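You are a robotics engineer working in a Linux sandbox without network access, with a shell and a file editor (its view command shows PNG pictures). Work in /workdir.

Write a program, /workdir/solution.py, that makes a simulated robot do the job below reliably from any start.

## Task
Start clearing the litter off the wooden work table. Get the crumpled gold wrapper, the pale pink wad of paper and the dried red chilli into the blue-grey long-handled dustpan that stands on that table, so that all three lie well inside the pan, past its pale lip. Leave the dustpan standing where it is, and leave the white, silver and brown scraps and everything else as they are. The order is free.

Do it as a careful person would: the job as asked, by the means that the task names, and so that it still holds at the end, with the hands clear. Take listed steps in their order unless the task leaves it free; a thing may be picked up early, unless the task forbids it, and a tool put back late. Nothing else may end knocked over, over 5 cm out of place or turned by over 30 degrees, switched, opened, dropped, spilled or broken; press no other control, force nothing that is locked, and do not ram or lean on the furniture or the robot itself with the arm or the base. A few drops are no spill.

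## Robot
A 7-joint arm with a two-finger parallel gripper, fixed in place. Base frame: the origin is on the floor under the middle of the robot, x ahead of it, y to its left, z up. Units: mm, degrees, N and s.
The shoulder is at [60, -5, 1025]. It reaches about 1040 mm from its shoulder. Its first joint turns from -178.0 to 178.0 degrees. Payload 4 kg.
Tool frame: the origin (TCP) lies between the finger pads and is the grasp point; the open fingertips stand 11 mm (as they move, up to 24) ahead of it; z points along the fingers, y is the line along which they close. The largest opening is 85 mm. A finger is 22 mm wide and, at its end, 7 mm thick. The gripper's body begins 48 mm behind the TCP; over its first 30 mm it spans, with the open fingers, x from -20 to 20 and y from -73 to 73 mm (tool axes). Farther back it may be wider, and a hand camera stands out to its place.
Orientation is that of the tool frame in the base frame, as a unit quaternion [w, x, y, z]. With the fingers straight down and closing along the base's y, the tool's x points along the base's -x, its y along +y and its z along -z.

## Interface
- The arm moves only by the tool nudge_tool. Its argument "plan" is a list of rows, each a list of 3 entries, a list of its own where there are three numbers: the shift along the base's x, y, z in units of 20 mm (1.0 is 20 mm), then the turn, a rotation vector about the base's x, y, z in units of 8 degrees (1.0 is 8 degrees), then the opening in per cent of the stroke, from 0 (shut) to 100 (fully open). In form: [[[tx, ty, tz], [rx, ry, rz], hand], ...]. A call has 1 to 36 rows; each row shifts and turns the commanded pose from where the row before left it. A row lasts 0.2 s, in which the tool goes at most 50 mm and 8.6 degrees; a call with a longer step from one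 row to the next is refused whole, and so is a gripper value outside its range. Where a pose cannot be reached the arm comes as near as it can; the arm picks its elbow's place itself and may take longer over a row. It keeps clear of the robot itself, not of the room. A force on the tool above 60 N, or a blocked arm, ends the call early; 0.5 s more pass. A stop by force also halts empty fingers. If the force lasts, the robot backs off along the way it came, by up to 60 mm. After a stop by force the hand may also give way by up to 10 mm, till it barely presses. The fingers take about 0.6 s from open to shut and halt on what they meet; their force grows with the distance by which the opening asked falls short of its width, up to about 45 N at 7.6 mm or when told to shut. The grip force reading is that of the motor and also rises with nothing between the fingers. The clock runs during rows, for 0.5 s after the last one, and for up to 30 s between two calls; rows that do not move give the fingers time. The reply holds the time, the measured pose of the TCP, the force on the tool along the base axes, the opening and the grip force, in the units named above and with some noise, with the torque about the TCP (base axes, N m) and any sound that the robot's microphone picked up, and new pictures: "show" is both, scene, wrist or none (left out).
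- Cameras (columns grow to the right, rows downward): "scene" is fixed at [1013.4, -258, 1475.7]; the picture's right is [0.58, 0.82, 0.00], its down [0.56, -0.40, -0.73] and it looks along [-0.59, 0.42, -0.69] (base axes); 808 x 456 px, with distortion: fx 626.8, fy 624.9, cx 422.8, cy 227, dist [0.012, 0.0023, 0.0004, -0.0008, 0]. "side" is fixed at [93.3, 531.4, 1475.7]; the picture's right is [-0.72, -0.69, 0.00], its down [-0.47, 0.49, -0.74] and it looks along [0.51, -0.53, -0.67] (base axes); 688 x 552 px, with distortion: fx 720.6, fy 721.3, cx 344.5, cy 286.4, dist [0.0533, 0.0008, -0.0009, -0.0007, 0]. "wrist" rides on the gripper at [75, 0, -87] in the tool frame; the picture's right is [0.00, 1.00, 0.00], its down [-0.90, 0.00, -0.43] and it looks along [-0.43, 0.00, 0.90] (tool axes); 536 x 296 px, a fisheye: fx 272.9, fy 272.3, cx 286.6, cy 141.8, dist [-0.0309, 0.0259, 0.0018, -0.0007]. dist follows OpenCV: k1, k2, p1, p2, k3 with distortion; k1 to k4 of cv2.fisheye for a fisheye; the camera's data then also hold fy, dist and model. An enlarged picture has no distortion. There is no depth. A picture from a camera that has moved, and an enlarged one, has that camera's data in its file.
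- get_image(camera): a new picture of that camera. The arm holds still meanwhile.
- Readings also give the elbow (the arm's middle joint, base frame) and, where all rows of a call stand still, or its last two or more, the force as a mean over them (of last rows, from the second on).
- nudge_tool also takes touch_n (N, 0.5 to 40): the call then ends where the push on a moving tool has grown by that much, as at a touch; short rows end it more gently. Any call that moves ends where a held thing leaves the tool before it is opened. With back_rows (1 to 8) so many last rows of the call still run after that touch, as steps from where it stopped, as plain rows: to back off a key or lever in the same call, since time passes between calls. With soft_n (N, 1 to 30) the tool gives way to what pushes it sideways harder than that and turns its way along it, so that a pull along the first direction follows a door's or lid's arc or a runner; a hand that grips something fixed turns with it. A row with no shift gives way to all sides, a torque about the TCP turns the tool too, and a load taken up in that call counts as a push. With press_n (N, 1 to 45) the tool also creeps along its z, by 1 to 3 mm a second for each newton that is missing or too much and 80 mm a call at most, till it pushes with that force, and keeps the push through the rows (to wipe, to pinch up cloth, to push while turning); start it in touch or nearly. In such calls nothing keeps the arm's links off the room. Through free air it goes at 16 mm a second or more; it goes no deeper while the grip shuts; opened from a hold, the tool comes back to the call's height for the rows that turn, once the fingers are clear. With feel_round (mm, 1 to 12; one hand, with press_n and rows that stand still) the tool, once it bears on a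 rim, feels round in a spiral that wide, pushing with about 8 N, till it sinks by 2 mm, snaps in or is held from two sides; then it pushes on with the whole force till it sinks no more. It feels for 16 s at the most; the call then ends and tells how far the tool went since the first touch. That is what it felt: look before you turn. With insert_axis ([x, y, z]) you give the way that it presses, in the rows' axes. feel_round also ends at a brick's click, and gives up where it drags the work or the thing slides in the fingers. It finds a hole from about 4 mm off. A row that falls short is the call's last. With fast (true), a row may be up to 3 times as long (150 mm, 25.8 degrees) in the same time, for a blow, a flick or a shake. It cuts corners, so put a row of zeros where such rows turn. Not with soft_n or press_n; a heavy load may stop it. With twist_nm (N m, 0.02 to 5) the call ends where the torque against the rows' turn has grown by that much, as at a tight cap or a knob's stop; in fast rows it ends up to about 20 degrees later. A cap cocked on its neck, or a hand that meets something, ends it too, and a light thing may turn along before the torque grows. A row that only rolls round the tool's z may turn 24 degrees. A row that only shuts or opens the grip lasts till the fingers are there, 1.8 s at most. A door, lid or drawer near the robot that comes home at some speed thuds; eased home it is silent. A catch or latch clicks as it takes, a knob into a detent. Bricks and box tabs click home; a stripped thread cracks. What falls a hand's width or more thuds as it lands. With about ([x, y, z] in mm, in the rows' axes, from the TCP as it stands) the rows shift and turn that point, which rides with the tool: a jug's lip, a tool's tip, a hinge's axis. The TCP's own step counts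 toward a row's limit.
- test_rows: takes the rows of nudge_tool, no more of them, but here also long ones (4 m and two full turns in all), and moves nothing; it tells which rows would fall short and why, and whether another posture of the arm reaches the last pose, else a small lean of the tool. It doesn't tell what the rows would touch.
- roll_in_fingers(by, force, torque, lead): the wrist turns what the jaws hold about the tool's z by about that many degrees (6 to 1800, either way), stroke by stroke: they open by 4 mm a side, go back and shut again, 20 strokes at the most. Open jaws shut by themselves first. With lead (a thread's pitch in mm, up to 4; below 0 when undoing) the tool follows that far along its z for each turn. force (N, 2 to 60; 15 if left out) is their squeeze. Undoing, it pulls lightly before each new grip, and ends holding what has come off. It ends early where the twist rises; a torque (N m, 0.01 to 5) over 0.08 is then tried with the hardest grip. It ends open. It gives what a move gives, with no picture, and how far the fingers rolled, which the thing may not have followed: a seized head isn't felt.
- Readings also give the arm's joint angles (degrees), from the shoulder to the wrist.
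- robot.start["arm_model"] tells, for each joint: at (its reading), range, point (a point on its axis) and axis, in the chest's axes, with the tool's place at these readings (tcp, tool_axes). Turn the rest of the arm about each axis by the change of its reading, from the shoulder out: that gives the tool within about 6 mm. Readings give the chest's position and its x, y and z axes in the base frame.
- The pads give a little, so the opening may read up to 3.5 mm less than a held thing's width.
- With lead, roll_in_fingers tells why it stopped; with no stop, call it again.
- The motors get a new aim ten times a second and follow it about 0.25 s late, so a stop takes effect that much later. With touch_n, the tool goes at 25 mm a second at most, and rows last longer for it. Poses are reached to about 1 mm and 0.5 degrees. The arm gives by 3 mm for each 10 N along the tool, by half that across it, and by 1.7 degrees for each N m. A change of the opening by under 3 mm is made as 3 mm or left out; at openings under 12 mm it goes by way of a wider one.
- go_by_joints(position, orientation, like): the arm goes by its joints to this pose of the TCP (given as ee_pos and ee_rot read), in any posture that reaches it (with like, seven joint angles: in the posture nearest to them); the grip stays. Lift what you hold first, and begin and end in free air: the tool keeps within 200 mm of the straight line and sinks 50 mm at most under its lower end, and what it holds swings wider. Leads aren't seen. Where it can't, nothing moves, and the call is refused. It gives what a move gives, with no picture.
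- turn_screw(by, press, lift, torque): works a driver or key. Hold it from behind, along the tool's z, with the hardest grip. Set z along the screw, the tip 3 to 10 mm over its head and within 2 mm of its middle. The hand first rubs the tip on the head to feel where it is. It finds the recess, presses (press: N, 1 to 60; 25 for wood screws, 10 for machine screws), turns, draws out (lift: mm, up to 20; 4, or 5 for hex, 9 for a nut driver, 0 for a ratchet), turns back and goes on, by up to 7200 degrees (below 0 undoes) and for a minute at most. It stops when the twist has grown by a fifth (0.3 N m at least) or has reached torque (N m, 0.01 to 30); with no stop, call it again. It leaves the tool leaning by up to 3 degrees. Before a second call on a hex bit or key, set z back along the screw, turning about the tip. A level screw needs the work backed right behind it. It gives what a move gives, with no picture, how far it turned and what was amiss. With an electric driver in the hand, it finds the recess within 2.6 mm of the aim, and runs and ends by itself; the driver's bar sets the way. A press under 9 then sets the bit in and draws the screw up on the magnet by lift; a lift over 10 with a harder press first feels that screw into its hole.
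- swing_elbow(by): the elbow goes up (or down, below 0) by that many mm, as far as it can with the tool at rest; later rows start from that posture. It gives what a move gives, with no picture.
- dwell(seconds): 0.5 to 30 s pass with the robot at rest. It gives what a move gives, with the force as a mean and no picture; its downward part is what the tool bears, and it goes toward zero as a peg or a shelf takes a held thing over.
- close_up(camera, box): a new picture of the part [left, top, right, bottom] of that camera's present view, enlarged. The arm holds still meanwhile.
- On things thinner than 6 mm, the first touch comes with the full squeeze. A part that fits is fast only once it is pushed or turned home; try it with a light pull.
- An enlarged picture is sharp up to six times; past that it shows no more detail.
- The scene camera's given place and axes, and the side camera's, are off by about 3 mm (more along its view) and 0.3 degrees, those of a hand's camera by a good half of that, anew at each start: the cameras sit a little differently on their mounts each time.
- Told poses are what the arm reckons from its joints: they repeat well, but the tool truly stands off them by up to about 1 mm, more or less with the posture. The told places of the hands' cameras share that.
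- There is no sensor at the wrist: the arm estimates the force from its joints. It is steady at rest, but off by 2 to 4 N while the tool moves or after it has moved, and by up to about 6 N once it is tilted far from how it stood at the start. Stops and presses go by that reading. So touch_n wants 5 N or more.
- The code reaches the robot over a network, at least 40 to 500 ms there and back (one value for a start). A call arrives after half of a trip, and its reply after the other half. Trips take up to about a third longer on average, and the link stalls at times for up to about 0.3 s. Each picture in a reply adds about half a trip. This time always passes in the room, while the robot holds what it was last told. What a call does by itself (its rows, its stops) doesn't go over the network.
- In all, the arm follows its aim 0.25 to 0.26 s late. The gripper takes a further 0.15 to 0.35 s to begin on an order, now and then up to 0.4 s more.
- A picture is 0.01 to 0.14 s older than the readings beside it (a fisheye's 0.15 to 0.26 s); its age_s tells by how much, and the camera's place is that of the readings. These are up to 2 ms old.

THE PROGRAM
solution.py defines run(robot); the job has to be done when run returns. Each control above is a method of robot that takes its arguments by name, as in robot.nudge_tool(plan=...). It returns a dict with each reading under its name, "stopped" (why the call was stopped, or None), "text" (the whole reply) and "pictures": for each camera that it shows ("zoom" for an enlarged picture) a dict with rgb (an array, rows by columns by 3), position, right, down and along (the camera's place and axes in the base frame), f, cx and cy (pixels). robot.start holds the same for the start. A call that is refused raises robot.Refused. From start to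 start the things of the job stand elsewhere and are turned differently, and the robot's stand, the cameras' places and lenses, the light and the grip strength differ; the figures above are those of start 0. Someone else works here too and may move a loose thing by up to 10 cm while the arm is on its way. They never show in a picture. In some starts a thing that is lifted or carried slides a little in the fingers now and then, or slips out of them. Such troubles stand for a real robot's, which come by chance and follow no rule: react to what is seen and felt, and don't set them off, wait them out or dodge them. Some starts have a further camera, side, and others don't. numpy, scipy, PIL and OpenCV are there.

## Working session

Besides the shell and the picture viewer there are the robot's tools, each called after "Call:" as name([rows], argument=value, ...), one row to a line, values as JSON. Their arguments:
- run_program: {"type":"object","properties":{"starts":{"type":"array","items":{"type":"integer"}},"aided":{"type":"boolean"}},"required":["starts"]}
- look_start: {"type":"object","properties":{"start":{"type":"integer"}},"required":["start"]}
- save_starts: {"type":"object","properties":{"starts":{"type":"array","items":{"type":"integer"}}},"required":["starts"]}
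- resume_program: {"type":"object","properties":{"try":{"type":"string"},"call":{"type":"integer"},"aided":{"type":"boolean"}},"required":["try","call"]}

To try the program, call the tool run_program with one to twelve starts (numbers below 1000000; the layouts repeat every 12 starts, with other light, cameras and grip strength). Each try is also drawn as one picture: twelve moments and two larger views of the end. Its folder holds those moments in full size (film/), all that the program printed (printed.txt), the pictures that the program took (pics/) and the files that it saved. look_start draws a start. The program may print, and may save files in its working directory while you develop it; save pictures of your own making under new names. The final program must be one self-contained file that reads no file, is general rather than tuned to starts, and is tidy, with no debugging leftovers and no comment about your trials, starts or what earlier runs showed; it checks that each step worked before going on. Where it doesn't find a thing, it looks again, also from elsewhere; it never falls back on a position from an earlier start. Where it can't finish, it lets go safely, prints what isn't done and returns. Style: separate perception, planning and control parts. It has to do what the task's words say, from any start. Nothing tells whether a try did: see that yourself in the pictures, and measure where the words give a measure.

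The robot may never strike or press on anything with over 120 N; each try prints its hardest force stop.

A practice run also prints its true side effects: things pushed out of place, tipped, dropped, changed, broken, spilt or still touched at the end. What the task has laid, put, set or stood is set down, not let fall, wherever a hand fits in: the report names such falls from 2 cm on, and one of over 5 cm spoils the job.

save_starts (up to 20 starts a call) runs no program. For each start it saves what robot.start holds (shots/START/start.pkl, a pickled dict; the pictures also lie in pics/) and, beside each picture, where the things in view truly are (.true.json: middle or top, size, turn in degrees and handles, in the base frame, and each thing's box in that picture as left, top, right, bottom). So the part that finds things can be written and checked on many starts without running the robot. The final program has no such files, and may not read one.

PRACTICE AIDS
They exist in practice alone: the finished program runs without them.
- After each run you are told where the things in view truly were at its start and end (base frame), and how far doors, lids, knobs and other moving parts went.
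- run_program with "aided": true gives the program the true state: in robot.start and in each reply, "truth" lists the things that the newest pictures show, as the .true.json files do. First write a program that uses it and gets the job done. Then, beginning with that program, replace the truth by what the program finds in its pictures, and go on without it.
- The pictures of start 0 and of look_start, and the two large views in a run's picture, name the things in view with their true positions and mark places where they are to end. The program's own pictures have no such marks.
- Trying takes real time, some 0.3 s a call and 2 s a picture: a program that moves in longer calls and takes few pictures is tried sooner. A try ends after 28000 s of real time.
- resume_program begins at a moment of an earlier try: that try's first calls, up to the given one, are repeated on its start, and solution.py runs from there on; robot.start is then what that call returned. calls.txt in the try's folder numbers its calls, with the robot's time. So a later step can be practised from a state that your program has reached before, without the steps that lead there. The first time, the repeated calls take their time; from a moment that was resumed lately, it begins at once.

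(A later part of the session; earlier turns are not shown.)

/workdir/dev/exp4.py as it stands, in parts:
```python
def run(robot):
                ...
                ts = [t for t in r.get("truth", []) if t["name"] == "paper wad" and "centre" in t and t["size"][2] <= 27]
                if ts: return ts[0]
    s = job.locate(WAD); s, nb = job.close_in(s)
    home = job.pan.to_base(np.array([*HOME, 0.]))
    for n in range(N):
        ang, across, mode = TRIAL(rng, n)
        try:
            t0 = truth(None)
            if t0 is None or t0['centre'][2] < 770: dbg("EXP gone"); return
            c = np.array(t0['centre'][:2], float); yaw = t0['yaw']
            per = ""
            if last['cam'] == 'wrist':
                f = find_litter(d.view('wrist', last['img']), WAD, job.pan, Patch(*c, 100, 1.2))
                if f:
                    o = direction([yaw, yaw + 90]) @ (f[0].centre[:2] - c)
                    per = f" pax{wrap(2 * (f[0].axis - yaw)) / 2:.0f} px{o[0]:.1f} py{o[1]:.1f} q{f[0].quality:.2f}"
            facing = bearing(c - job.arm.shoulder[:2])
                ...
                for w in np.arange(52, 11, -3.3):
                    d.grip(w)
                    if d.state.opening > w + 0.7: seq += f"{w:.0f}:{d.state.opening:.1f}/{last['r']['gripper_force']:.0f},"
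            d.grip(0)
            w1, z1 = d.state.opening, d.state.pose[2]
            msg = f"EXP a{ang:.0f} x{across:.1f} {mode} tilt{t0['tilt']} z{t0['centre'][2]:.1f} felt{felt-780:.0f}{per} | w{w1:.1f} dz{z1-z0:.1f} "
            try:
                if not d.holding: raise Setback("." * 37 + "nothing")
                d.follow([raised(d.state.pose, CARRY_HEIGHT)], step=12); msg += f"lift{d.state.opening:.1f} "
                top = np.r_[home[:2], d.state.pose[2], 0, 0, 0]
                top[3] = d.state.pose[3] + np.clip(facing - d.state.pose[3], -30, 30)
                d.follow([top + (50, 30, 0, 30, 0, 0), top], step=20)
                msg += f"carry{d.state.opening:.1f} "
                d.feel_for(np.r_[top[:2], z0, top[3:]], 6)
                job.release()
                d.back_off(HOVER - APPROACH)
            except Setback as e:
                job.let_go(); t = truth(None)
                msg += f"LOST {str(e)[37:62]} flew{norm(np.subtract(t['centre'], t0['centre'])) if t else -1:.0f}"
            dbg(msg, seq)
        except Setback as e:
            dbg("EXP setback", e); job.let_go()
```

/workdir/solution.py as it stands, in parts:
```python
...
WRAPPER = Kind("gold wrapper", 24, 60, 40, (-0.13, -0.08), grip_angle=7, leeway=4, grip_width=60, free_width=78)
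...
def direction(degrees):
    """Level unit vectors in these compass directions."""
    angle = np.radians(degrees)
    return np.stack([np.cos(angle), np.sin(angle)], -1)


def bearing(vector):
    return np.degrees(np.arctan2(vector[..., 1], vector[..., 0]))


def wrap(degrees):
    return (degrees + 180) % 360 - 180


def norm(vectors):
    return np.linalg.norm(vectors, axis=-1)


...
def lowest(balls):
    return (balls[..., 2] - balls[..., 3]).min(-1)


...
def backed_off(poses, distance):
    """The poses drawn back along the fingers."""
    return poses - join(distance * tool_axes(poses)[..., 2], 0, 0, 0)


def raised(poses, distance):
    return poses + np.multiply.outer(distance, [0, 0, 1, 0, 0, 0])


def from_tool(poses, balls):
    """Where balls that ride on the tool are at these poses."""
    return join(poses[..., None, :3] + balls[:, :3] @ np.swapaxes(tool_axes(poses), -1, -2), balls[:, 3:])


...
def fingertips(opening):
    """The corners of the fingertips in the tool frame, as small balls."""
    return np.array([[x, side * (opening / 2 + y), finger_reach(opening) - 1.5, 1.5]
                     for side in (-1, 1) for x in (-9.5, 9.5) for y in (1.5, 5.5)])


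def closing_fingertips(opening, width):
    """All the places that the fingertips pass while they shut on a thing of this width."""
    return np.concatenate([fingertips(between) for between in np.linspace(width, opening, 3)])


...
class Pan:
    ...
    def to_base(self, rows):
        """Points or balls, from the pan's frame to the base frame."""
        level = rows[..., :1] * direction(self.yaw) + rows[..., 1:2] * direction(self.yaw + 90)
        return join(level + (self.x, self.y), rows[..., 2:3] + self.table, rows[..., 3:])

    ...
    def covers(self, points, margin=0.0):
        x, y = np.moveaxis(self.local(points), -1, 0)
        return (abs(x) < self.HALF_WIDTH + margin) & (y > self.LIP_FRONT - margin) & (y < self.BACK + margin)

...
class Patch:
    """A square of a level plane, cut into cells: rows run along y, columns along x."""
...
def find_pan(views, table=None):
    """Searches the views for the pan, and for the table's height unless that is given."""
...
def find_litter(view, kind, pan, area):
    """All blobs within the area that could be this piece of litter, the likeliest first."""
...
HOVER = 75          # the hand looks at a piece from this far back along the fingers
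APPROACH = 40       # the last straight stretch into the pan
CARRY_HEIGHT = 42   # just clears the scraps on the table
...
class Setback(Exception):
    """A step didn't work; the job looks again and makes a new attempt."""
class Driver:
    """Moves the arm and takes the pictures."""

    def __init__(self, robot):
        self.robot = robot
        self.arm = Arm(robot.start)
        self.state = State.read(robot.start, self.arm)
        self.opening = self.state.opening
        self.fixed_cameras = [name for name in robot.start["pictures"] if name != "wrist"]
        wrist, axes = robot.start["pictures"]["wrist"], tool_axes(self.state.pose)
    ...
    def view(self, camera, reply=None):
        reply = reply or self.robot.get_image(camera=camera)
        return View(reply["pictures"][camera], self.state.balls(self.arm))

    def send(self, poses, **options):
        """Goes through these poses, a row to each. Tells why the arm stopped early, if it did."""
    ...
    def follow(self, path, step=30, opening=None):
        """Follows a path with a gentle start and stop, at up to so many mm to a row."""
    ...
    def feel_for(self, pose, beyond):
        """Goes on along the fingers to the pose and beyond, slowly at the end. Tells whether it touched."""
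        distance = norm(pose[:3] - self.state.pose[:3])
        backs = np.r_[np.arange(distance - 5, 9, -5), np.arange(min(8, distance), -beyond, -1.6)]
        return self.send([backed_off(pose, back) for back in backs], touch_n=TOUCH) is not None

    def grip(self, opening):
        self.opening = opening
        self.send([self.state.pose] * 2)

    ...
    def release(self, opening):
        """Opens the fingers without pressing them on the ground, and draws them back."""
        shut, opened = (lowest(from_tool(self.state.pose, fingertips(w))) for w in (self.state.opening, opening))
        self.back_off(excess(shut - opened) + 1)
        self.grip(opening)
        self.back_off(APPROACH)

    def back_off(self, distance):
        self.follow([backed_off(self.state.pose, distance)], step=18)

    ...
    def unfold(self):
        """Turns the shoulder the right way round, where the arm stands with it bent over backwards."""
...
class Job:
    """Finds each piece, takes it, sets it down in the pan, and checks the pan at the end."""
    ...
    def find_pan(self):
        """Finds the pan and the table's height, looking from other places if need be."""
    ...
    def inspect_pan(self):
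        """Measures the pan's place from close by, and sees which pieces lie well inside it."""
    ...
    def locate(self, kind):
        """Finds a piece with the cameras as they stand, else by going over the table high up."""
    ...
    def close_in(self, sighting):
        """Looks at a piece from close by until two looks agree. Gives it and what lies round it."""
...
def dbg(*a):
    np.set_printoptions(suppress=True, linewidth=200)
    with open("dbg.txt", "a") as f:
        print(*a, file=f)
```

Call:
run_program(starts=[32,34,33,31,43,44,46,42])

```text
start 32: the program ran to its end; ended at 159 s after 90 calls; force stops 0; side effects: none; picture: runs/018_start32/film.png
truly, at the start (base frame, mm): paper wad middle [613.0, -71.0, 793.0], turned 179.0 degrees; blue dustpan top [601.0, 361.0, 783.0], turned -45.0 degrees; toffee wrapper middle [216.0, 402.0, 791.0], turned -140.0 degrees; dried chilli middle [461.0, 192.0, 786.0], turned -81.0 degrees; blue dustpan middle [634.0, 394.0, 1223.0], turned -45.0 degrees; paper scrap middle [753.0, 88.0, 781.0], its own corners [[778.0, 79.0, 780.0], [766.0, 101.0, 783.0], [733.0, 116.0, 786.0], [741.0, 61.0, 780.0]], 100% lying open; seed husk middle [764.0, 226.0, 783.0], turned 73.0 degrees; foil shred middle [460.0, 488.0, 783.0], turned -68.0 degrees
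truly, at the end (base frame, mm): paper wad middle [651.0, 333.0, 796.0], turned 180.0 degrees; blue dustpan top [601.0, 361.0, 783.0], turned -45.0 degrees; toffee wrapper middle [549.0, 364.0, 794.0], turned -124.0 degrees; dried chilli middle [611.0, 327.0, 789.0], turned -75.0 degrees; blue dustpan middle [634.0, 394.0, 1223.0], turned -45.0 degrees; seed husk middle [764.0, 226.0, 783.0], turned 73.0 degrees; foil shred middle [460.0, 488.0, 783.0], turned -68.0 degrees; bristles middle [693.0, 543.0, 810.0], turned to -0.9 degrees (shut -50.0, open 50.0); paper scrap middle [753.0, 88.0, 781.0], its own corners [[778.0, 79.0, 780.0], [766.0, 101.0, 783.0], [733.0, 116.0, 786.0], [741.0, 61.0, 780.0]], 100% lying open; bristles middle [693.0, 543.0, 790.0], turned to 0.0 degrees (shut -50.0, open 50.0); paper wad middle [898.0, 304.0, 797.0], turned 135.0 degrees; grey bin lid button middle [503.0, 651.0, 1079.0], slid to -0.0 (shut 0.0, open 4.0); bristles middle [734.0, 583.0, 810.0], turned to -0.9 degrees (shut -50.0, open 50.0); bristles middle [734.0, 583.0, 790.0], turned to 0.0 degrees (shut -50.0, open 50.0); grey bin middle [563.0, 700.0, 930.0], turned -45.0 degrees; paper wad middle [332.0, 530.0, 796.0], turned 10.0 degrees
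truly, parts that move: grey bin lid button slides from 0 (shut) to 4 (open) mm: -0 at the start, -0 to -0 on the way, -0 at the end; bristles turns from -50 (shut) to 50 (open) degrees: -0.9 at the start, -0.9 to -0.9 on the way, -0.9 at the end; bristles turns from -50 (shut) to 50 (open) degrees: 0 at the start, 0 to 0 on the way, 0 at the end; bristles turns from -50 (shut) to 50 (open) degrees: -0.9 at the start, -0.9 to -0.9 on the way, -0.9 at the end; bristles turns from -50 (shut) to 50 (open) degrees: 0 at the start, 0 to 0 on the way, 0 at the end; bristles turns from -50 (shut) to 50 (open) degrees: -0.9 at the start, -0.9 to -0.9 on the way, -0.9 at the end
All three pieces lie well inside the dustpan.

start 34: the program ran to its end; ended at 160 s after 94 calls; force stops 0; side effects: none; picture: runs/018_start34/film.png
truly, at the start (base frame, mm): paper wad middle [675.0, -170.0, 793.0], turned 151.0 degrees; blue dustpan top [636.0, 325.0, 783.0], turned -45.0 degrees; toffee wrapper middle [243.0, 423.0, 791.0], turned -43.0 degrees; dried chilli middle [420.0, 41.0, 786.0], turned 95.0 degrees
truly, at the end (base frame, mm): paper wad middle [616.0, 365.0, 796.0], turned 151.0 degrees; blue dustpan top [636.0, 325.0, 783.0], turned -45.0 degrees; toffee wrapper middle [666.0, 292.0, 794.0], turned -98.0 degrees; dried chilli middle [591.0, 305.0, 789.0], turned 131.0 degrees; blue dustpan middle [669.0, 358.0, 1223.0], turned -45.0 degrees; seed husk middle [799.0, 191.0, 783.0], turned 73.0 degrees; foil shred middle [495.0, 453.0, 783.0], turned -68.0 degrees; bristles middle [729.0, 507.0, 810.0], turned to -0.9 degrees (shut -50.0, open 50.0); paper scrap middle [788.0, 53.0, 781.0], its own corners [[814.0, 44.0, 780.0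], [802.0, 66.0, 783.0], [768.0, 80.0, 786.0], [776.0, 26.0, 780.0]], 100% lying open; bristles middle [729.0, 508.0, 790.0], turned to 0.0 degrees (shut -50.0, open 50.0); paper wad middle [933.0, 269.0, 797.0], turned 135.0 degrees; grey bin lid button middle [538.0, 616.0, 1079.0], slid to -0.0 (shut 0.0, open 4.0); bristles middle [769.0, 548.0, 810.0], turned to -0.9 degrees (shut -50.0, open 50.0); bristles middle [769.0, 548.0, 790.0], turned to 0.0 degrees (shut -50.0, open 50.0); paper wad middle [368.0, 495.0, 796.0], turned 10.0 degrees; grey bin middle [598.0, 664.0, 930.0], turned -45.0 degrees
truly, parts that move: grey bin lid button slides from 0 (shut) to 4 (open) mm: -0 at the start, -0 to -0 on the way, -0 at the end; left work table drawer slides from 0 (shut) to 330 (open) mm: 0 at the start, 0 to 0 on the way, 0 at the end; bristles turns from -50 (shut) to 50 (open) degrees: -0.9 at the start, -0.9 to -0.9 on the way, -0.9 at the end; bristles turns from -50 (shut) to 50 (open) degrees: 0 at the start, 0 to 0 on the way, 0 at the end; bristles turns from -50 (shut) to 50 (open) degrees: -0.9 at the start, -0.9 to -0.9 on the way, -0.9 at the end; bristles turns from -50 (shut) to 50 (open) degrees: 0 at the start, 0 to 0 on the way, 0 at the end; bristles turns from -50 (shut) to 50 (open) degrees: -0.9 at the start, -0.9 to -0.9 on the way, -0.9 at the end; bristles turns from -50 (shut) to 50 (open) degrees: 0 at the start, 0 to 0 on the way, 0 at the end
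All three pieces lie well inside the dustpan.

start 33: the program ran to its end; ended at 191 s after 100 calls; force stops 0; side effects: none; picture: runs/018_start33/film.png
truly, at the start (base frame, mm): paper wad middle [713.0, -178.0, 793.0], turned 134.0 degrees; blue dustpan top [601.0, 361.0, 783.0], turned -45.0 degrees; toffee wrapper middle [103.0, 357.0, 791.0], turned 78.0 degrees; dried chilli middle [642.0, 144.0, 786.0], turned 24.0 degrees; paper scrap middle [753.0, 88.0, 781.0], its own corners [[778.0, 79.0, 780.0], [766.0, 101.0, 783.0], [733.0, 116.0, 786.0], [741.0, 61.0, 780.0]], 100% lying open
truly, at the end (base frame, mm): paper wad middle [552.0, 391.0, 796.0], turned 139.0 degrees; blue dustpan top [601.0, 361.0, 783.0], turned -45.0 degrees; toffee wrapper middle [610.0, 308.0, 794.0], turned 0.0 degrees; dried chilli middle [617.0, 342.0, 789.0], turned 0.0 degrees; blue dustpan middle [634.0, 394.0, 1223.0], turned -45.0 degrees; grey bin lid button middle [503.0, 651.0, 1079.0], slid to -0.0 (shut 0.0, open 4.0); foil shred middle [460.0, 488.0, 783.0], turned -68.0 degrees; grey bin lid middle [569.0, 718.0, 1086.0], turned to 0.8 degrees (shut 0.0, open 92.0)
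truly, parts that move: grey bin lid button slides from 0 (shut) to 4 (open) mm: -0 at the start, -0 to -0 on the way, -0 at the end; bristles turns from -50 (shut) to 50 (open) degrees: -0.9 at the start, -0.9 to -0.9 on the way, -0.9 at the end; bristles turns from -50 (shut) to 50 (open) degrees: 0 at the start, 0 to 0 on the way, 0 at the end; bristles turns from -50 (shut) to 50 (open) degrees: -0.9 at the start, -0.9 to -0.9 on the way, -0.9 at the end; bristles turns from -50 (shut) to 50 (open) degrees: 0 at the start, 0 to 0 on the way, 0 at the end; bristles turns from -50 (shut) to 50 (open) degrees: -0.9 at the start, -0.9 to -0.9 on the way, -0.9 at the end; bristles turns from -50 (shut) to 50 (open) degrees: 0 at the start, 0 to 0 on the way, 0 at the end; grey bin lid turns from 0 (shut) to 92 (open) degrees: 0.8 at the start, 0.8 to 0.8 on the way, 0.8 at the end
All three pieces lie well inside the dustpan.

start 31: the program ran to its end; ended at 186 s after 99 calls; force stops 0; side effects: none; picture: runs/018_start31/film.png
truly, at the start (base frame, mm): paper wad middle [800.0, -18.0, 793.0], turned 53.0 degrees; blue dustpan top [743.0, 312.0, 783.0], turned 139.0 degrees; toffee wrapper middle [358.0, 195.0, 791.0], turned 148.0 degrees; dried chilli middle [431.0, 102.0, 786.0], turned 54.0 degrees; blue dustpan middle [712.0, 277.0, 1223.0], turned 139.0 degrees; paper scrap middle [859.0, 53.0, 781.0], its own corners [[884.0, 44.0, 780.0], [872.0, 66.0, 783.0], [839.0, 80.0, 786.0], [847.0, 26.0, 780.0]], 100% lying open
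truly, at the end (base frame, mm): paper wad middle [679.0, 332.0, 796.0], turned 123.0 degrees; blue dustpan top [743.0, 312.0, 783.0], turned 139.0 degrees; toffee wrapper middle [774.0, 341.0, 794.0], turned 78.0 degrees; dried chilli middle [732.0, 358.0, 789.0], turned 96.0 degrees; blue dustpan middle [712.0, 277.0, 1223.0], turned 139.0 degrees; grey bin lid button middle [609.0, 616.0, 1079.0], slid to -0.0 (shut 0.0, open 4.0); grey bin lid middle [676.0, 683.0, 1086.0], turned to 0.8 degrees (shut 0.0, open 92.0); grey bin middle [669.0, 664.0, 930.0], turned -45.0 degrees; foil shred middle [566.0, 453.0, 783.0], turned -68.0 degrees; paper wad middle [438.0, 495.0, 796.0], turned 10.0 degrees; bristles middle [799.0, 507.0, 810.0], turned to -0.9 degrees (shut -50.0, open 50.0); bristles middle [799.0, 508.0, 790.0], turned to 0.0 degrees (shut -50.0, open 50.0)
truly, parts that move: left work table drawer slides from 0 (shut) to 330 (open) mm: 0 at the start, 0 to 0 on the way, 0 at the end; grey bin lid button slides from 0 (shut) to 4 (open) mm: -0 at the start, -0 to -0 on the way, -0 at the end; grey bin lid turns from 0 (shut) to 92 (open) degrees: 0.8 at the start, 0.8 to 0.8 on the way, 0.8 at the end; bristles turns from -50 (shut) to 50 (open) degrees: -0.9 at the start, -0.9 to -0.9 on the way, -0.9 at the end; bristles turns from -50 (shut) to 50 (open) degrees: 0 at the start, 0 to 0 on the way, 0 at the end; bristles turns from -50 (shut) to 50 (open) degrees: -0.9 at the start, -0.9 to -0.9 on the way, -0.9 at the end; bristles turns from -50 (shut) to 50 (open) degrees: 0 at the start, 0 to 0 on the way, 0 at the end; bristles turns from -50 (shut) to 50 (open) degrees: -0.9 at the start, -0.9 to -0.9 on the way, -0.9 at the end
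All three pieces lie well inside the dustpan.

start 43: the program ran to its end; ended at 576 s after 258 calls; force stops 0; side effects: scrap was dropped, not set down; toffee wrapper was let fall 9 cm into its place; picture: runs/018_start43/film.png
truly, at the start (base frame, mm): paper wad middle [800.0, -18.0, 793.0], turned 53.0 degrees; blue dustpan top [743.0, 312.0, 783.0], turned 139.0 degrees; toffee wrapper middle [358.0, 195.0, 791.0], turned 148.0 degrees; dried chilli middle [431.0, 102.0, 786.0], turned 54.0 degrees; blue dustpan middle [712.0, 277.0, 1223.0], turned 139.0 degrees; foil shred middle [566.0, 453.0, 783.0], turned -68.0 degrees; paper wad middle [438.0, 495.0, 796.0], turned 10.0 degrees; grey bin lid button middle [609.0, 616.0, 1079.0], slid to -0.0 (shut 0.0, open 4.0); grey bin middle [669.0, 664.0, 930.0], turned -45.0 degrees; grey bin lid middle [676.0, 683.0, 1086.0], turned to 0.8 degrees (shut 0.0, open 92.0)
truly, at the end (base frame, mm): paper wad middle [784.0, 322.0, 796.0], turned 13.0 degrees; blue dustpan top [743.0, 312.0, 783.0], turned 139.0 degrees; toffee wrapper middle [524.0, 385.0, 804.0], turned 13.0 degrees; dried chilli middle [730.0, 365.0, 789.0], turned 95.0 degrees; blue dustpan middle [712.0, 277.0, 1223.0], turned 139.0 degrees; grey bin lid button middle [609.0, 616.0, 1079.0], slid to -0.0 (shut 0.0, open 4.0); grey bin lid middle [676.0, 683.0, 1086.0], turned to 0.8 degrees (shut 0.0, open 92.0); grey bin middle [669.0, 664.0, 930.0], turned -45.0 degrees; foil shred middle [566.0, 453.0, 783.0], turned -68.0 degrees; paper wad middle [436.0, 496.0, 796.0], turned 17.0 degrees; bristles middle [799.0, 507.0, 810.0], turned to -0.9 degrees (shut -50.0, open 50.0); bristles middle [799.0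, 508.0, 790.0], turned to 0.0 degrees (shut -50.0, open 50.0)
truly, parts that move: grey bin lid button slides from 0 (shut) to 4 (open) mm: -0 at the start, -0 to -0 on the way, -0 at the end; grey bin lid turns from 0 (shut) to 92 (open) degrees: 0.8 at the start, 0.8 to 0.8 on the way, 0.8 at the end; bristles turns from -50 (shut) to 50 (open) degrees: -0.9 at the start, -0.9 to -0.9 on the way, -0.9 at the end; bristles turns from -50 (shut) to 50 (open) degrees: 0 at the start, 0 to 0 on the way, 0 at the end; bristles turns from -50 (shut) to 50 (open) degrees: -0.9 at the start, -0.9 to -0.9 on the way, -0.9 at the end; bristles turns from -50 (shut) to 50 (open) degrees: 0 at the start, 0 to 0 on the way, 0 at the end; bristles turns from -50 (shut) to 50 (open) degrees: -0.9 at the start, -0.9 to -0.9 on the way, -0.9 at the end; bristles turns from -50 (shut) to 50 (open) degrees: 0 at the start, 0 to 0 on the way, 0 at the end
gold wrapper: the arm didn't get there: stopped in row 9: the held thing left the tool; the commanded pose is now the measured one
gold wrapper: the arm didn't get there: stopped in row 3: the held thing left the tool; the commanded pose is now the measured one
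gold wrapper: the arm didn't get there: stopped in row 4: the held thing left the tool; the commanded pose is now the measured one
gold wrapper: the arm didn't get there: stopped in row 26: the held thing left the tool; the commanded pose is now the measured one
gold wrapper: the arm didn't get there: stopped in row 2: the held thing left the tool; the commanded pose is now the measured one
gold wrapper: the arm didn't get there: stopped in row 4: the held thing left the tool; the commanded pose is now the measured one
gold wrapper: the arm didn't get there: stopped in row 29: the held thing left the tool; the commanded pose is now the measured one
Not seen well inside the dustpan: gold wrapper

start 44: the program ran to its end; ended at 164 s after 89 calls; force stops 0; side effects: none; picture: runs/018_start44/film.png
truly, at the start (base frame, mm): paper wad middle [613.0, -71.0, 793.0], turned 179.0 degrees; blue dustpan top [601.0, 361.0, 783.0], turned -45.0 degrees; toffee wrapper middle [216.0, 402.0, 791.0], turned -140.0 degrees; dried chilli middle [461.0, 192.0, 786.0], turned -81.0 degrees; paper scrap middle [753.0, 88.0, 781.0], its own corners [[778.0, 79.0, 780.0], [766.0, 101.0, 783.0], [733.0, 116.0, 786.0], [741.0, 61.0, 780.0]], 100% lying open; seed husk middle [764.0, 226.0, 783.0], turned 73.0 degrees; blue dustpan middle [634.0, 394.0, 1223.0], turned -45.0 degrees
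truly, at the end (base frame, mm): paper wad middle [652.0, 337.0, 796.0], turned -164.0 degrees; blue dustpan top [601.0, 361.0, 783.0], turned -45.0 degrees; toffee wrapper middle [541.0, 372.0, 794.0], turned -135.0 degrees; dried chilli middle [608.0, 327.0, 789.0], turned -74.0 degrees; blue dustpan middle [634.0, 394.0, 1223.0], turned -45.0 degrees; seed husk middle [764.0, 226.0, 783.0], turned 73.0 degrees; foil shred middle [460.0, 488.0, 783.0], turned -68.0 degrees; bristles middle [693.0, 543.0, 810.0], turned to -0.9 degrees (shut -50.0, open 50.0); paper scrap middle [753.0, 88.0, 781.0], its own corners [[778.0, 79.0, 780.0], [766.0, 101.0, 783.0], [733.0, 116.0, 786.0], [741.0, 61.0, 780.0]], 100% lying open; bristles middle [693.0, 543.0, 790.0], turned to 0.0 degrees (shut -50.0, open 50.0); paper wad middle [898.0, 304.0, 797.0], turned 135.0 degrees; bristles middle [734.0, 583.0, 810.0], turned to -0.9 degrees (shut -50.0, open 50.0); bristles middle [734.0, 583.0, 790.0], turned to 0.0 degrees (shut -50.0, open 50.0); grey bin middle [563.0, 700.0, 930.0], turned -45.0 degrees; paper wad middle [332.0, 530.0, 796.0], turned 10.0 degrees; bristles middle [774.0, 624.0, 810.0], turned to -0.9 degrees (shut -50.0, open 50.0)
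truly, parts that move: bristles turns from -50 (shut) to 50 (open) degrees: -0.9 at the start, -0.9 to -0.9 on the way, -0.9 at the end; bristles turns from -50 (shut) to 50 (open) degrees: 0 at the start, 0 to 0 on the way, 0 at the end; bristles turns from -50 (shut) to 50 (open) degrees: -0.9 at the start, -0.9 to -0.9 on the way, -0.9 at the end; bristles turns from -50 (shut) to 50 (open) degrees: 0 at the start, 0 to 0 on the way, 0 at the end; bristles turns from -50 (shut) to 50 (open) degrees: -0.9 at the start, -0.9 to -0.9 on the way, -0.9 at the end; bristles turns from -50 (shut) to 50 (open) degrees: 0 at the start, 0 to 0 on the way, 0 at the end
All three pieces lie well inside the dustpan.

start 46: the program ran to its end; ended at 194 s after 92 calls; force stops 0; side effects: none; picture: runs/018_start46/film.png
truly, at the start (base frame, mm): paper wad middle [675.0, -170.0, 793.0], turned 151.0 degrees; blue dustpan top [636.0, 325.0, 783.0], turned -45.0 degrees; toffee wrapper middle [243.0, 423.0, 791.0], turned -43.0 degrees; dried chilli middle [420.0, 41.0, 786.0], turned 95.0 degrees; blue dustpan middle [669.0, 358.0, 1223.0], turned -45.0 degrees; foil shred middle [495.0, 453.0, 783.0], turned -68.0 degrees; paper wad middle [368.0, 495.0, 796.0], turned 10.0 degrees
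truly, at the end (base frame, mm): paper wad middle [675.0, 288.0, 796.0], turned 174.0 degrees; blue dustpan top [636.0, 325.0, 783.0], turned -45.0 degrees; toffee wrapper middle [588.0, 322.0, 794.0], turned -94.0 degrees; dried chilli middle [623.0, 332.0, 789.0], turned 101.0 degrees; blue dustpan middle [669.0, 358.0, 1223.0], turned -45.0 degrees; seed husk middle [799.0, 191.0, 783.0], turned 73.0 degrees; foil shred middle [495.0, 453.0, 783.0], turned -68.0 degrees; bristles middle [729.0, 507.0, 810.0], turned to -0.9 degrees (shut -50.0, open 50.0); paper scrap middle [788.0, 53.0, 781.0], its own corners [[814.0, 44.0, 780.0], [802.0, 66.0, 783.0], [768.0, 80.0, 786.0], [776.0, 26.0, 780.0]], 100% lying open; bristles middle [729.0, 508.0, 790.0], turned to 0.0 degrees (shut -50.0, open 50.0); grey bin lid button middle [538.0, 616.0, 1079.0], slid to -0.0 (shut 0.0, open 4.0); paper wad middle [933.0, 269.0, 797.0], turned 135.0 degrees; bristles middle [769.0, 548.0, 810.0], turned to -0.9 degrees (shut -50.0, open 50.0); bristles middle [769.0, 548.0, 790.0], turned to 0.0 degrees (shut -50.0, open 50.0); paper wad middle [368.0, 495.0, 796.0], turned 10.0 degrees; grey bin middle [598.0, 664.0, 930.0], turned -45.0 degrees
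truly, parts that move: grey bin lid button slides from 0 (shut) to 4 (open) mm: -0 at the start, -0 to -0 on the way, -0 at the end; grey bin lid turns from 0 (shut) to 92 (open) degrees: 0.8 at the start, 0.8 to 0.8 on the way, 0.8 at the end; bristles turns from -50 (shut) to 50 (open) degrees: -0.9 at the start, -0.9 to -0.9 on the way, -0.9 at the end; bristles turns from -50 (shut) to 50 (open) degrees: 0 at the start, 0 to 0 on the way, 0 at the end; bristles turns from -50 (shut) to 50 (open) degrees: -0.9 at the start, -0.9 to -0.9 on the way, -0.9 at the end; bristles turns from -50 (shut) to 50 (open) degrees: 0 at the start, 0 to 0 on the way, 0 at the end; bristles turns from -50 (shut) to 50 (open) degrees: -0.9 at the start, -0.9 to -0.9 on the way, -0.9 at the end; bristles turns from -50 (shut) to 50 (open) degrees: 0 at the start, 0 to 0 on the way, 0 at the end
All three pieces lie well inside the dustpan.

start 42: the program ran to its end; ended at 161 s after 97 calls; force stops 0; side effects: none; picture: runs/018_start42/film.png
truly, at the start (base frame, mm): paper wad middle [665.0, -139.0, 793.0], turned -106.0 degrees; blue dustpan top [636.0, 325.0, 783.0], turned -45.0 degrees; toffee wrapper middle [234.0, 230.0, 791.0], turned -168.0 degrees; dried chilli middle [326.0, 120.0, 786.0], turned -24.0 degrees; paper scrap middle [788.0, 53.0, 781.0], its own corners [[814.0, 44.0, 780.0], [802.0, 66.0, 783.0], [768.0, 80.0, 786.0], [776.0, 26.0, 780.0]], 100% lying open
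truly, at the end (base frame, mm): paper wad middle [620.0, 371.0, 796.0], turned -96.0 degrees; blue dustpan top [636.0, 325.0, 783.0], turned -45.0 degrees; toffee wrapper middle [636.0, 271.0, 794.0], turned 156.0 degrees; dried chilli middle [649.0, 311.0, 789.0], turned -19.0 degrees; blue dustpan middle [669.0, 358.0, 1223.0], turned -45.0 degrees; seed husk middle [799.0, 191.0, 783.0], turned 73.0 degrees; foil shred middle [495.0, 453.0, 783.0], turned -68.0 degrees; bristles middle [729.0, 507.0, 810.0], turned to -0.9 degrees (shut -50.0, open 50.0); paper scrap middle [788.0, 53.0, 781.0], its own corners [[814.0, 44.0, 780.0], [802.0, 66.0, 783.0], [768.0, 80.0, 786.0], [776.0, 26.0, 780.0]], 100% lying open; bristles middle [729.0, 508.0, 790.0], turned to 0.0 degrees (shut -50.0, open 50.0); paper wad middle [933.0, 269.0, 797.0], turned 135.0 degrees; grey bin lid button middle [538.0, 616.0, 1079.0], slid to -0.0 (shut 0.0, open 4.0); bristles middle [769.0, 548.0, 810.0], turned to -0.9 degrees (shut -50.0, open 50.0); bristles middle [769.0, 548.0, 790.0], turned to 0.0 degrees (shut -50.0, open 50.0); grey bin middle [598.0, 664.0, 930.0], turned -45.0 degrees; paper wad middle [368.0, 495.0, 796.0], turned 10.0 degrees
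truly, parts that move: grey bin lid button slides from 0 (shut) to 4 (open) mm: -0 at the start, -0 to -0 on the way, -0 at the end; bristles turns from -50 (shut) to 50 (open) degrees: -0.9 at the start, -0.9 to -0.9 on the way, -0.9 at the end; bristles turns from -50 (shut) to 50 (open) degrees: 0 at the start, 0 to 0 on the way, 0 at the end; bristles turns from -50 (shut) to 50 (open) degrees: -0.9 at the start, -0.9 to -0.9 on the way, -0.9 at the end; bristles turns from -50 (shut) to 50 (open) degrees: 0 at the start, 0 to 0 on the way, 0 at the end; bristles turns from -50 (shut) to 50 (open) degrees: -0.9 at the start, -0.9 to -0.9 on the way, -0.9 at the end; bristles turns from -50 (shut) to 50 (open) degrees: 0 at the start, 0 to 0 on the way, 0 at the end
All three pieces lie well inside the dustpan.
```

```bash
cd /workdir; python3 dev/sum.py 018; grep -v '^track' runs/018_start43/dbg.txt | cut -c1-190
```

```text
018_start31 P0.82/-7 chil14 >14 wrap60 >60(dz4) wad22 >21 P0.84/1 i28 i26 i25 minq0.94
018_start32 P0.77/2 i-150 chil14 >14 wrap60 >60 wad21 >21 P0.63/1 i36 i35 i36 minq0.98
018_start33 P0.94/5 chil14 >14 wrap59 >59 wad23 >23 P0.92/0 i25 i32 i31 minq0.98
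018_start34 P0.94/5 chil14 >14 wrap59 >59 wad21 >21 P0.76/0 i39 i45 i44 minq0.96
018_start42 P0.55/7 chil14 >14 wrap60 >59 wad20 >20 P0.77/1 i47 i35 i43 minq0.9
018_start43 P0.83/-4 chil14 >14 wrap60 !!gold wrapper  row 9: the held thing left the tool [407. 334. 846.  43. -12. wad22 >22 !!gold wrapper  row 3: the held thing left the tool [371. 345. 801.  -4.   0. wrap55 !!gold wrapper  row 4: the held thing left the tool [373. 345. 830. -10.   0. wrap11 !!gold wrapper  row 26: the held thing left the tool [540. 401. 878. 145. -10 !!gold wrapper  row 2: the held thing left the tool [474. 528. 802. 167.  -5. wrap51 !!gold wrapper  row 4: the held thing left the tool [476. 527. 827. -20. -10. wrap38 !!gold wrapper  row 29: the held thing left the tool [667. 356. 911. 145.  -4 P0.82/2 i21 i41 minq0.96
018_start44 P0.76/1 i-150 chil14 >14 wrap59 >59 wad23 >23 P0.6/1 i36 i33 i40 minq0.96
018_start46 P0.93/6 chil14 >14 wrap59 >59 wad22 >22 P0.76/0 i44 i33 i37 minq0.98
travel 0 [ 578.  381. 1150.   51.   -9.  -16.] maxz 1150.0
pan [745.7 312.6 775.6 139. ] 0.83
travel 0 [423.  83. 800.  57.   0.   0.] maxz 1151.0
look dried red chilli [419.8  87.  781.6] 59 0.99 shift 3.9 op 48 cost 1.9
travel 0 [421.  86. 800.  59.   0.   0.] maxz 875.0
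look dried red chilli [419.7  86.9 781.6] 59 1.0 shift 0.1 op 43 cost 7.6
travel 0 [421.  86. 800.  59.   0.   0.] maxz 875.0
felt 780.6937483736693 True [420.6  86.  802.5  59.1   0.    0.2]
grip 14.0 [420.8  86.1 805.1  59.1   0.    0.2]
travel 0 [726. 345. 811.  99. -15.   0.] maxz 927.0
drop [ 36. -12.] [ 1.1  0.3  0.2 -0.4 -0.  -0.1] 14.0 [32.4 64.9  6.5 42.3  1.8 59.9 68.1]
travel 0 [374. 193. 799.  81.   0.   0.] maxz 924.0
look gold wrapper [359.2 204.6 792.7] 156 0.98 shift 17.2 op 85 cost 8.5
travel 0 [362. 203. 800.  73.  -1.  -5.] maxz 875.0
look gold wrapper [358.5 204.8 792.7] 157 0.96 shift 0.7 op 85 cost 8.0
travel 0 [361. 204. 799.  74.   0.   0.] maxz 874.0
felt 780.7469815301847 True [361.2 204.2 791.4  73.7  -0.2  -0.3]
grip 60.0 [361.6 203.9 800.9  73.7  -0.2  -0.3]
travel 0 [769. 340. 807.   9. -25.   0.] maxz 921.0
SETBACK gold wrapper the arm didn't get there: stopped in row 9: the held thing left the tool; the commanded pose is now the measured one [407. 334. 846.  43. -12.  -0.]
travel 0 [808. -20. 806.  29. -13.  -7.] maxz 879.0
look pink wad [801.3 -15.6 793.7] 48 0.99 shift 11.3 op 69 cost 6.6
travel 0 [798. -16. 806.  38. -12.  -9.] maxz 879.0
look pink wad [801.7 -15.7 793.7] 47 0.99 shift 0.5 op 64 cost 6.0
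travel 0 [798. -16. 806.  37. -12.  -9.] maxz 879.0
felt 781.5421214426061 True [799.  -15.4 801.1  36.9 -11.5  -8.8]
grip 22.0 [797.3 -16.7 807.7  36.9 -11.8  -8.7]
travel 0 [770. 323. 812.   9. -25.   5.] maxz 929.0
drop [-12. -24.] [ 3.6  0.4 -0.2 -0.3 -0.2 -0.1] 22.0 [ 42.4  68.2  36.9  45.2 -20.8  52.4 -13.6]
travel 0 [368. 340. 800.  12.   0.   0.] maxz 922.0
look gold wrapper [370.7 341.8 793.5] 81 1.0 shift 3.6 op 85 cost 6.2
travel 0 [371. 344. 800.  -2.   0.   0.] maxz 875.0
look gold wrapper [370.7 341.2 793.5] 79 1.0 shift 0.7 op 85 cost 8.2
travel 0 [371. 344. 800.  -4.   0.   0.] maxz 875.0
felt 780.7063136788385 True [371.2 343.9 791.4  -4.4  -0.   -0.2]
SETBACK gold wrapper the arm didn't get there: stopped in row 3: the held thing left the tool; the commanded pose is now the measured one [371. 345. 801.  -4.   0.  -0.]
travel 0 [372. 345. 800.  -9.   0.   0.] maxz 875.0
look gold wrapper [371.4 341.7 793.5] 74 1.0 shift 0.5 op 85 cost 6.0
travel 0 [372. 345. 800.  -9.   0.   0.] maxz 875.0
look gold wrapper [371.1 341.8 793.5] 73 1.0 shift 0.3 op 85 cost 6.0
travel 0 [372. 345. 800. -10.   0.   0.] maxz 876.0
felt 780.9458291009705 True [372.  344.3 791.5  -9.8   0.2  -0. ]
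grip 54.8 [372.5 345.2 805.2  -9.8  -0.   -0.3]
SETBACK gold wrapper the arm didn't get there: stopped in row 4: the held thing left the tool; the commanded pose is now the measured one [373. 345. 830. -10.   0.   0.]
travel 0 [381. 364. 799.  -8.   0.   0.] maxz 874.0
look gold wrapper [380.3 361.6 792.9] 78 1.0 shift 0.2 op 85 cost 6.0
travel 0 [381. 365. 799.  -5.   0.   0.] maxz 874.0
look gold wrapper [380.1 361.8 792.9] 78 1.0 shift 0.2 op 85 cost 6.0
travel 0 [380. 365. 799.  -5.   0.   0.] maxz 875.0
felt 780.7534533963984 True [380.6 364.4 791.3  -5.2   0.2  -0. ]
grip 10.8 [381.  364.7 805.   -5.2   0.2  -0.1]
travel 0 [683. 351. 810. 144. -10.   0.] maxz 930.0
SETBACK gold wrapper the arm didn't get there: stopped in row 26: the held thing left the tool; the commanded pose is now the measured one [540. 401. 878. 145. -10.  -0.]
travel 0 [478. 525. 802.  48. -20. -22.] maxz 878.0
look gold wrapper [478.6 531.8 792.8] 80 1.0 shift 14.0 op 85 cost 48.6
travel 0 [477. 530. 802. 177. -10.  -1.] maxz 876.0
look gold wrapper [476.7 530.1 792.8] 60 0.98 shift 2.5 op 76 cost 31.5
travel 0 [476. 528. 801. 167.  -5.  -1.] maxz 876.0
felt 781.2570946706476 True [475.7 528.9 797.1 166.9  -5.2  -0.8]
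SETBACK gold wrapper the arm didn't get there: stopped in row 2: the held thing left the tool; the commanded pose is now the measured one [474. 528. 802. 167.  -5.  -1.]
travel 0 [475. 525. 802. -29. -14.   6.] maxz 1046.0
look gold wrapper [481.1 527.8 792.8] 77 0.99 shift 2.5 op 76 cost 39.0
travel 0 [480. 527. 800. 174. -10.   1.] maxz 1052.0
look gold wrapper [477.9 527.1 792.8] 54 0.98 shift 3.3 op 76 cost 30.2
travel 0 [476. 526. 802. -19. -10.   1.] maxz 1078.0
felt 781.5965558796535 True [477.7 526.9 797.7 -19.4  -9.6   1.9]
grip 50.8 [476.3 527.3 807.4 -19.5 -10.2   1.8]
SETBACK gold wrapper the arm didn't get there: stopped in row 4: the held thing left the tool; the commanded pose is now the measured one [476. 527. 827. -20. -10.   1.]
travel 0 [516. 321. 802. 184. -15.  -1.] maxz 874.0
look gold wrapper [523.2 305.3 793.6] 155 0.99 shift 14.0 op 85 cost 12.1
travel 0 [522. 302. 802.  52. -12. -16.] maxz 903.0
look gold wrapper [527.4 307.  793.6] 154 1.0 shift 4.6 op 85 cost 44.6
travel 0 [523. 308. 802. 151. -22.  12.] maxz 901.0
felt 781.4617792678648 True [527.8 307.2 795.2 151.3 -22.   11.9]
grip 37.6 [521.9 308.7 807.3 151.3 -22.   11.9]
travel 0 [683. 351. 818. 144.  -5.   0.] maxz 936.0
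SETBACK gold wrapper the arm didn't get there: stopped in row 29: the held thing left the tool; the commanded pose is now the measured one [667. 356. 911. 145.  -4.   0.]
travel 0 [ 576.  385. 1151.   52.   -9.  -16.] maxz 1151.0
pan [744.9 312.7 781.5 139.1] 0.82
inpan dried red chilli [ 33. -19.] 0.99 21
inpan pink wad [-22. -36.] 0.97 41
```

View /workdir/runs/018_start43/film.png

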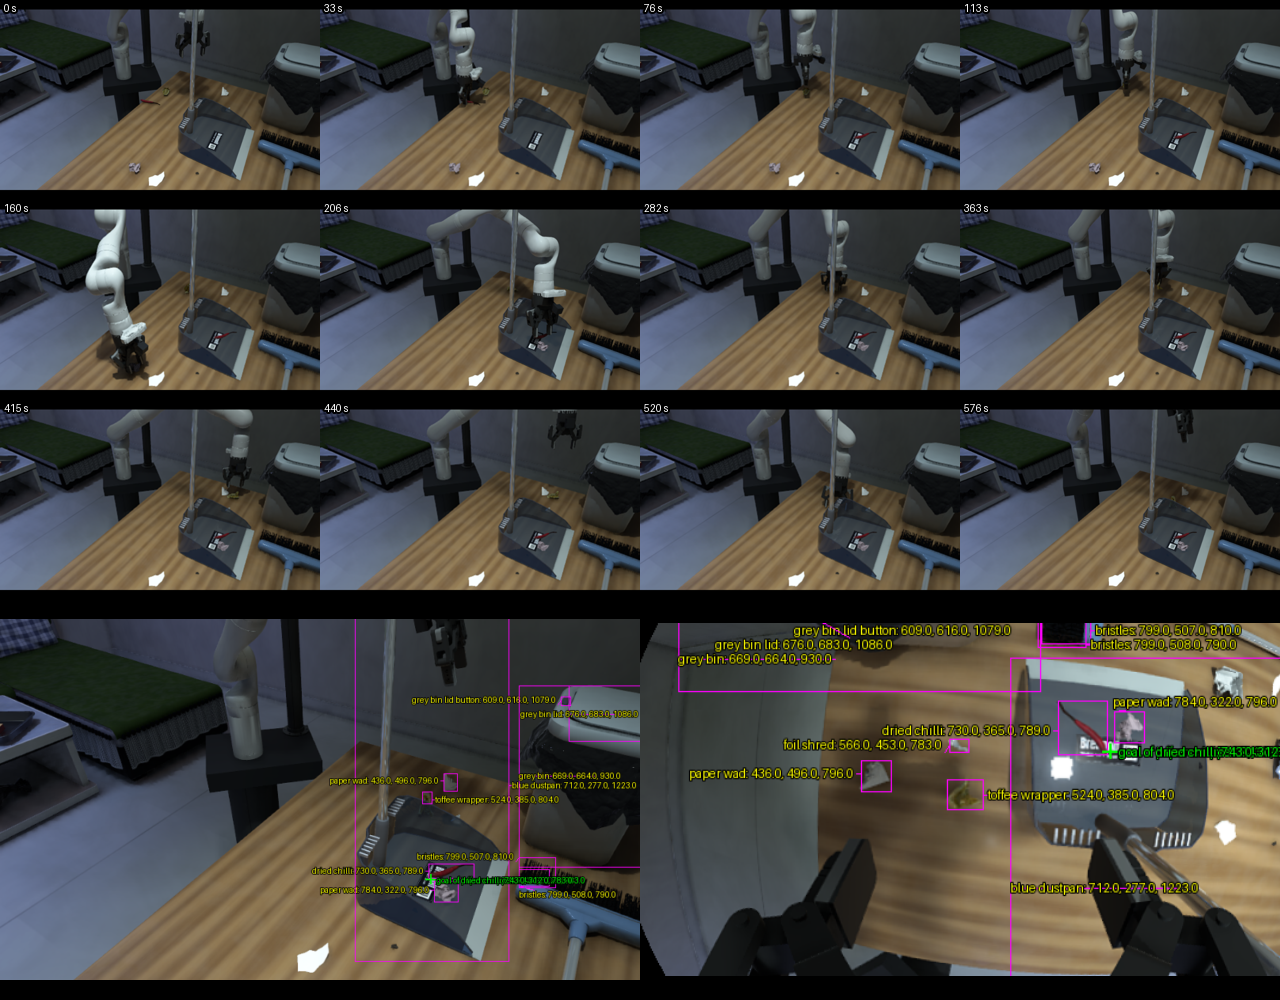

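```bash
cd /workdir; cat > dev/exp5.py <<'E'
def run(robot):
    np.set_printoptions(precision=1, suppress=True, linewidth=200)
    rng = np.random.default_rng(int(robot.start["pictures"]["scene"]["rgb"].sum()) % 100000 + SEED)
    job = Job(robot); d = job.driver
    job.find_pan(); d.unfold(); job.inspect_pan(); job.pan = replace(job.pan, table=780.5)
    last = {}
    orig = robot.nudge_tool
    class R:
        def __getattr__(self, n): return getattr(robot, n)
        def nudge_tool(self, **k):
            r = orig(**k); last['r'] = r; return r
    d.robot = R()
    def truth():
        for cam in ("wrist", "scene", "side"):
            if cam in robot.start["pictures"]:
                r = robot.get_image(camera=cam); last['img'] = r; last['cam'] = cam
                ts = [t for t in r.get("truth", []) if t["name"] == "toffee wrapper" and "centre" in t]
                if ts: return ts[0]
    s = job.locate(WRAPPER); s, nb = job.close_in(s)
    home = job.pan.to_base(np.array([*HOME, 0.]))
    t0 = truth()
    for n in range(N):
        try:
            if t0 is None or t0['centre'][2] < 770: dbg("EXP gone"); return
            c = np.array(t0['centre'][:2], float)
            facing = bearing(c - job.arm.shoulder[:2])
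            if norm(c - d.state.pose[:2]) > 25 or last['cam'] != 'wrist':
                up = raised(d.state.pose, max(0, 875 - d.state.pose[2]))
                if job.pan.covers(c, 50): up[2] = 930
                d.follow([up, np.r_[c, up[2], facing, 0, 0]], opening=85); t0 = truth()
            f = find_litter(d.view('wrist', last['img']), WRAPPER, job.pan, Patch(*c, 100, 1.2))
            yaw = t0['yaw']; axis = f[0].axis if f else yaw
            ang, lag, tip, toss = TRIAL(rng, n, t0)
            h = min((facing + wrap(axis + ang + 90 + k - facing) for k in (0, 180)), key=lambda x: abs(x - facing))
            per = "nosee"
            if f:
                sides = direction([h, h + 90]); along, across = sides @ (f[0].cells - f[0].centre[:2]).T
                low, high = np.percentile(across[abs(along) < 16], [0.5, 99.5])
                if t0['centre'][2] < 799: c = f[0].centre[:2] + sides[1] * (low + high) / 2
                per = f"pax{wrap(2 * (axis - yaw)) / 2:.0f} seen{high-low:.0f}"
            pose = np.r_[c, 780.5 + 10, h, 0, 0]
            pose = backed_off(pose, -(lowest(from_tool(pose, fingertips(85))) - 780.5))
            d.follow([raised(d.state.pose, max(0, 860 - d.state.pose[2])), backed_off(pose, HOVER)], opening=85)
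            d.feel_for(pose, 22)
            felt = lowest(from_tool(d.state.pose, fingertips(d.state.opening)))
            seq = ""
            while d.opening - 4 > 12 and d.state.opening < d.opening + min(lag, 9):
                nar = min(60, d.state.opening - 4)
                rise = felt + tip - lowest(from_tool(d.state.pose, closing_fingertips(d.state.opening, nar)))
                if rise > 0.8: d.send([backed_off(d.state.pose, rise)] * 2)
                d.grip(d.opening - 4)
                if d.state.opening > d.opening + 0.7: seq += f"{d.opening:.0f}:{d.state.opening:.0f}/{last['r']['gripper_force']:.0f},"
            if lag > 9 or d.state.opening < d.opening + lag: d.grip(0)
            z0 = d.state.pose[2]
            msg = f"EXP tilt{t0['tilt']} z{t0['centre'][2]:.0f} a{ang:.0f} lag{lag} tip{tip} {per} felt{felt-780:.0f} | w{d.state.opening:.1f} f{last['r']['gripper_force']:.0f} "
            def held():
                if d.state.opening < max(d.opening + 0.8, 4): raise Setback("." * 37 + "empty")
            try:
                held()
                d.follow([raised(d.state.pose, CARRY_HEIGHT)], step=12); msg += f"lift{d.state.opening:.1f} "; held()
                top = np.r_[home[:2], d.state.pose[2], 0, 0, 0]
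                top[3] = d.state.pose[3] + np.clip(facing - d.state.pose[3], -30, 30)
                d.follow([top + (40, 20, 0, 30, 15, 0), top + (-20, -20, 0, -30, -15, 0), top], step=20); held()
                d.send([d.state.pose] * 25); held()
                msg += f"carry{d.state.opening:.1f} "
                if toss:
                    lean = 35 * direction(rng.uniform(0, 360)); d.follow([np.r_[top[:2], top[2] + 15, top[3], lean]]); d.grip(85); d.follow([raised(top, 35)])
                else:
                    d.feel_for(np.r_[top[:2], z0, top[3:]], 6); d.release(85); d.back_off(HOVER - APPROACH)
                t0 = truth(); msg += "OK"
            except Setback as e:
                at = d.state.pose[:2]; d.grip(85); d.follow([np.r_[at, 875, d.state.pose[3], 0, 0]]); t0 = truth()
                msg += f"LOST {str(e)[37:55]} flew{norm(t0['centre'][:2] - at) if t0 else -1:.0f}"
            dbg(msg, seq)
        except Setback as e:
            dbg("EXP setback", e); d.grip(85); d.back_off(40); t0 = truth()
E
cat > /tmp/cfg5.py <<'E'
HOME=(0,-250)
N=26
SEED=0
def TRIAL(rng,n,t):
    if t['tilt']<15: return rng.choice([7,7,7,rng.uniform(0,180)]), rng.choice([2.5,5,20]), 0.8, True
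    return rng.uniform(0,180), rng.choice([2.5,5,20]), 0.8, rng.random()<0.3
E
cat src/*.py /tmp/cfg5.py dev/exp5.py > solution.py; python3 -c "import solution"
```

```text
(no output)
```

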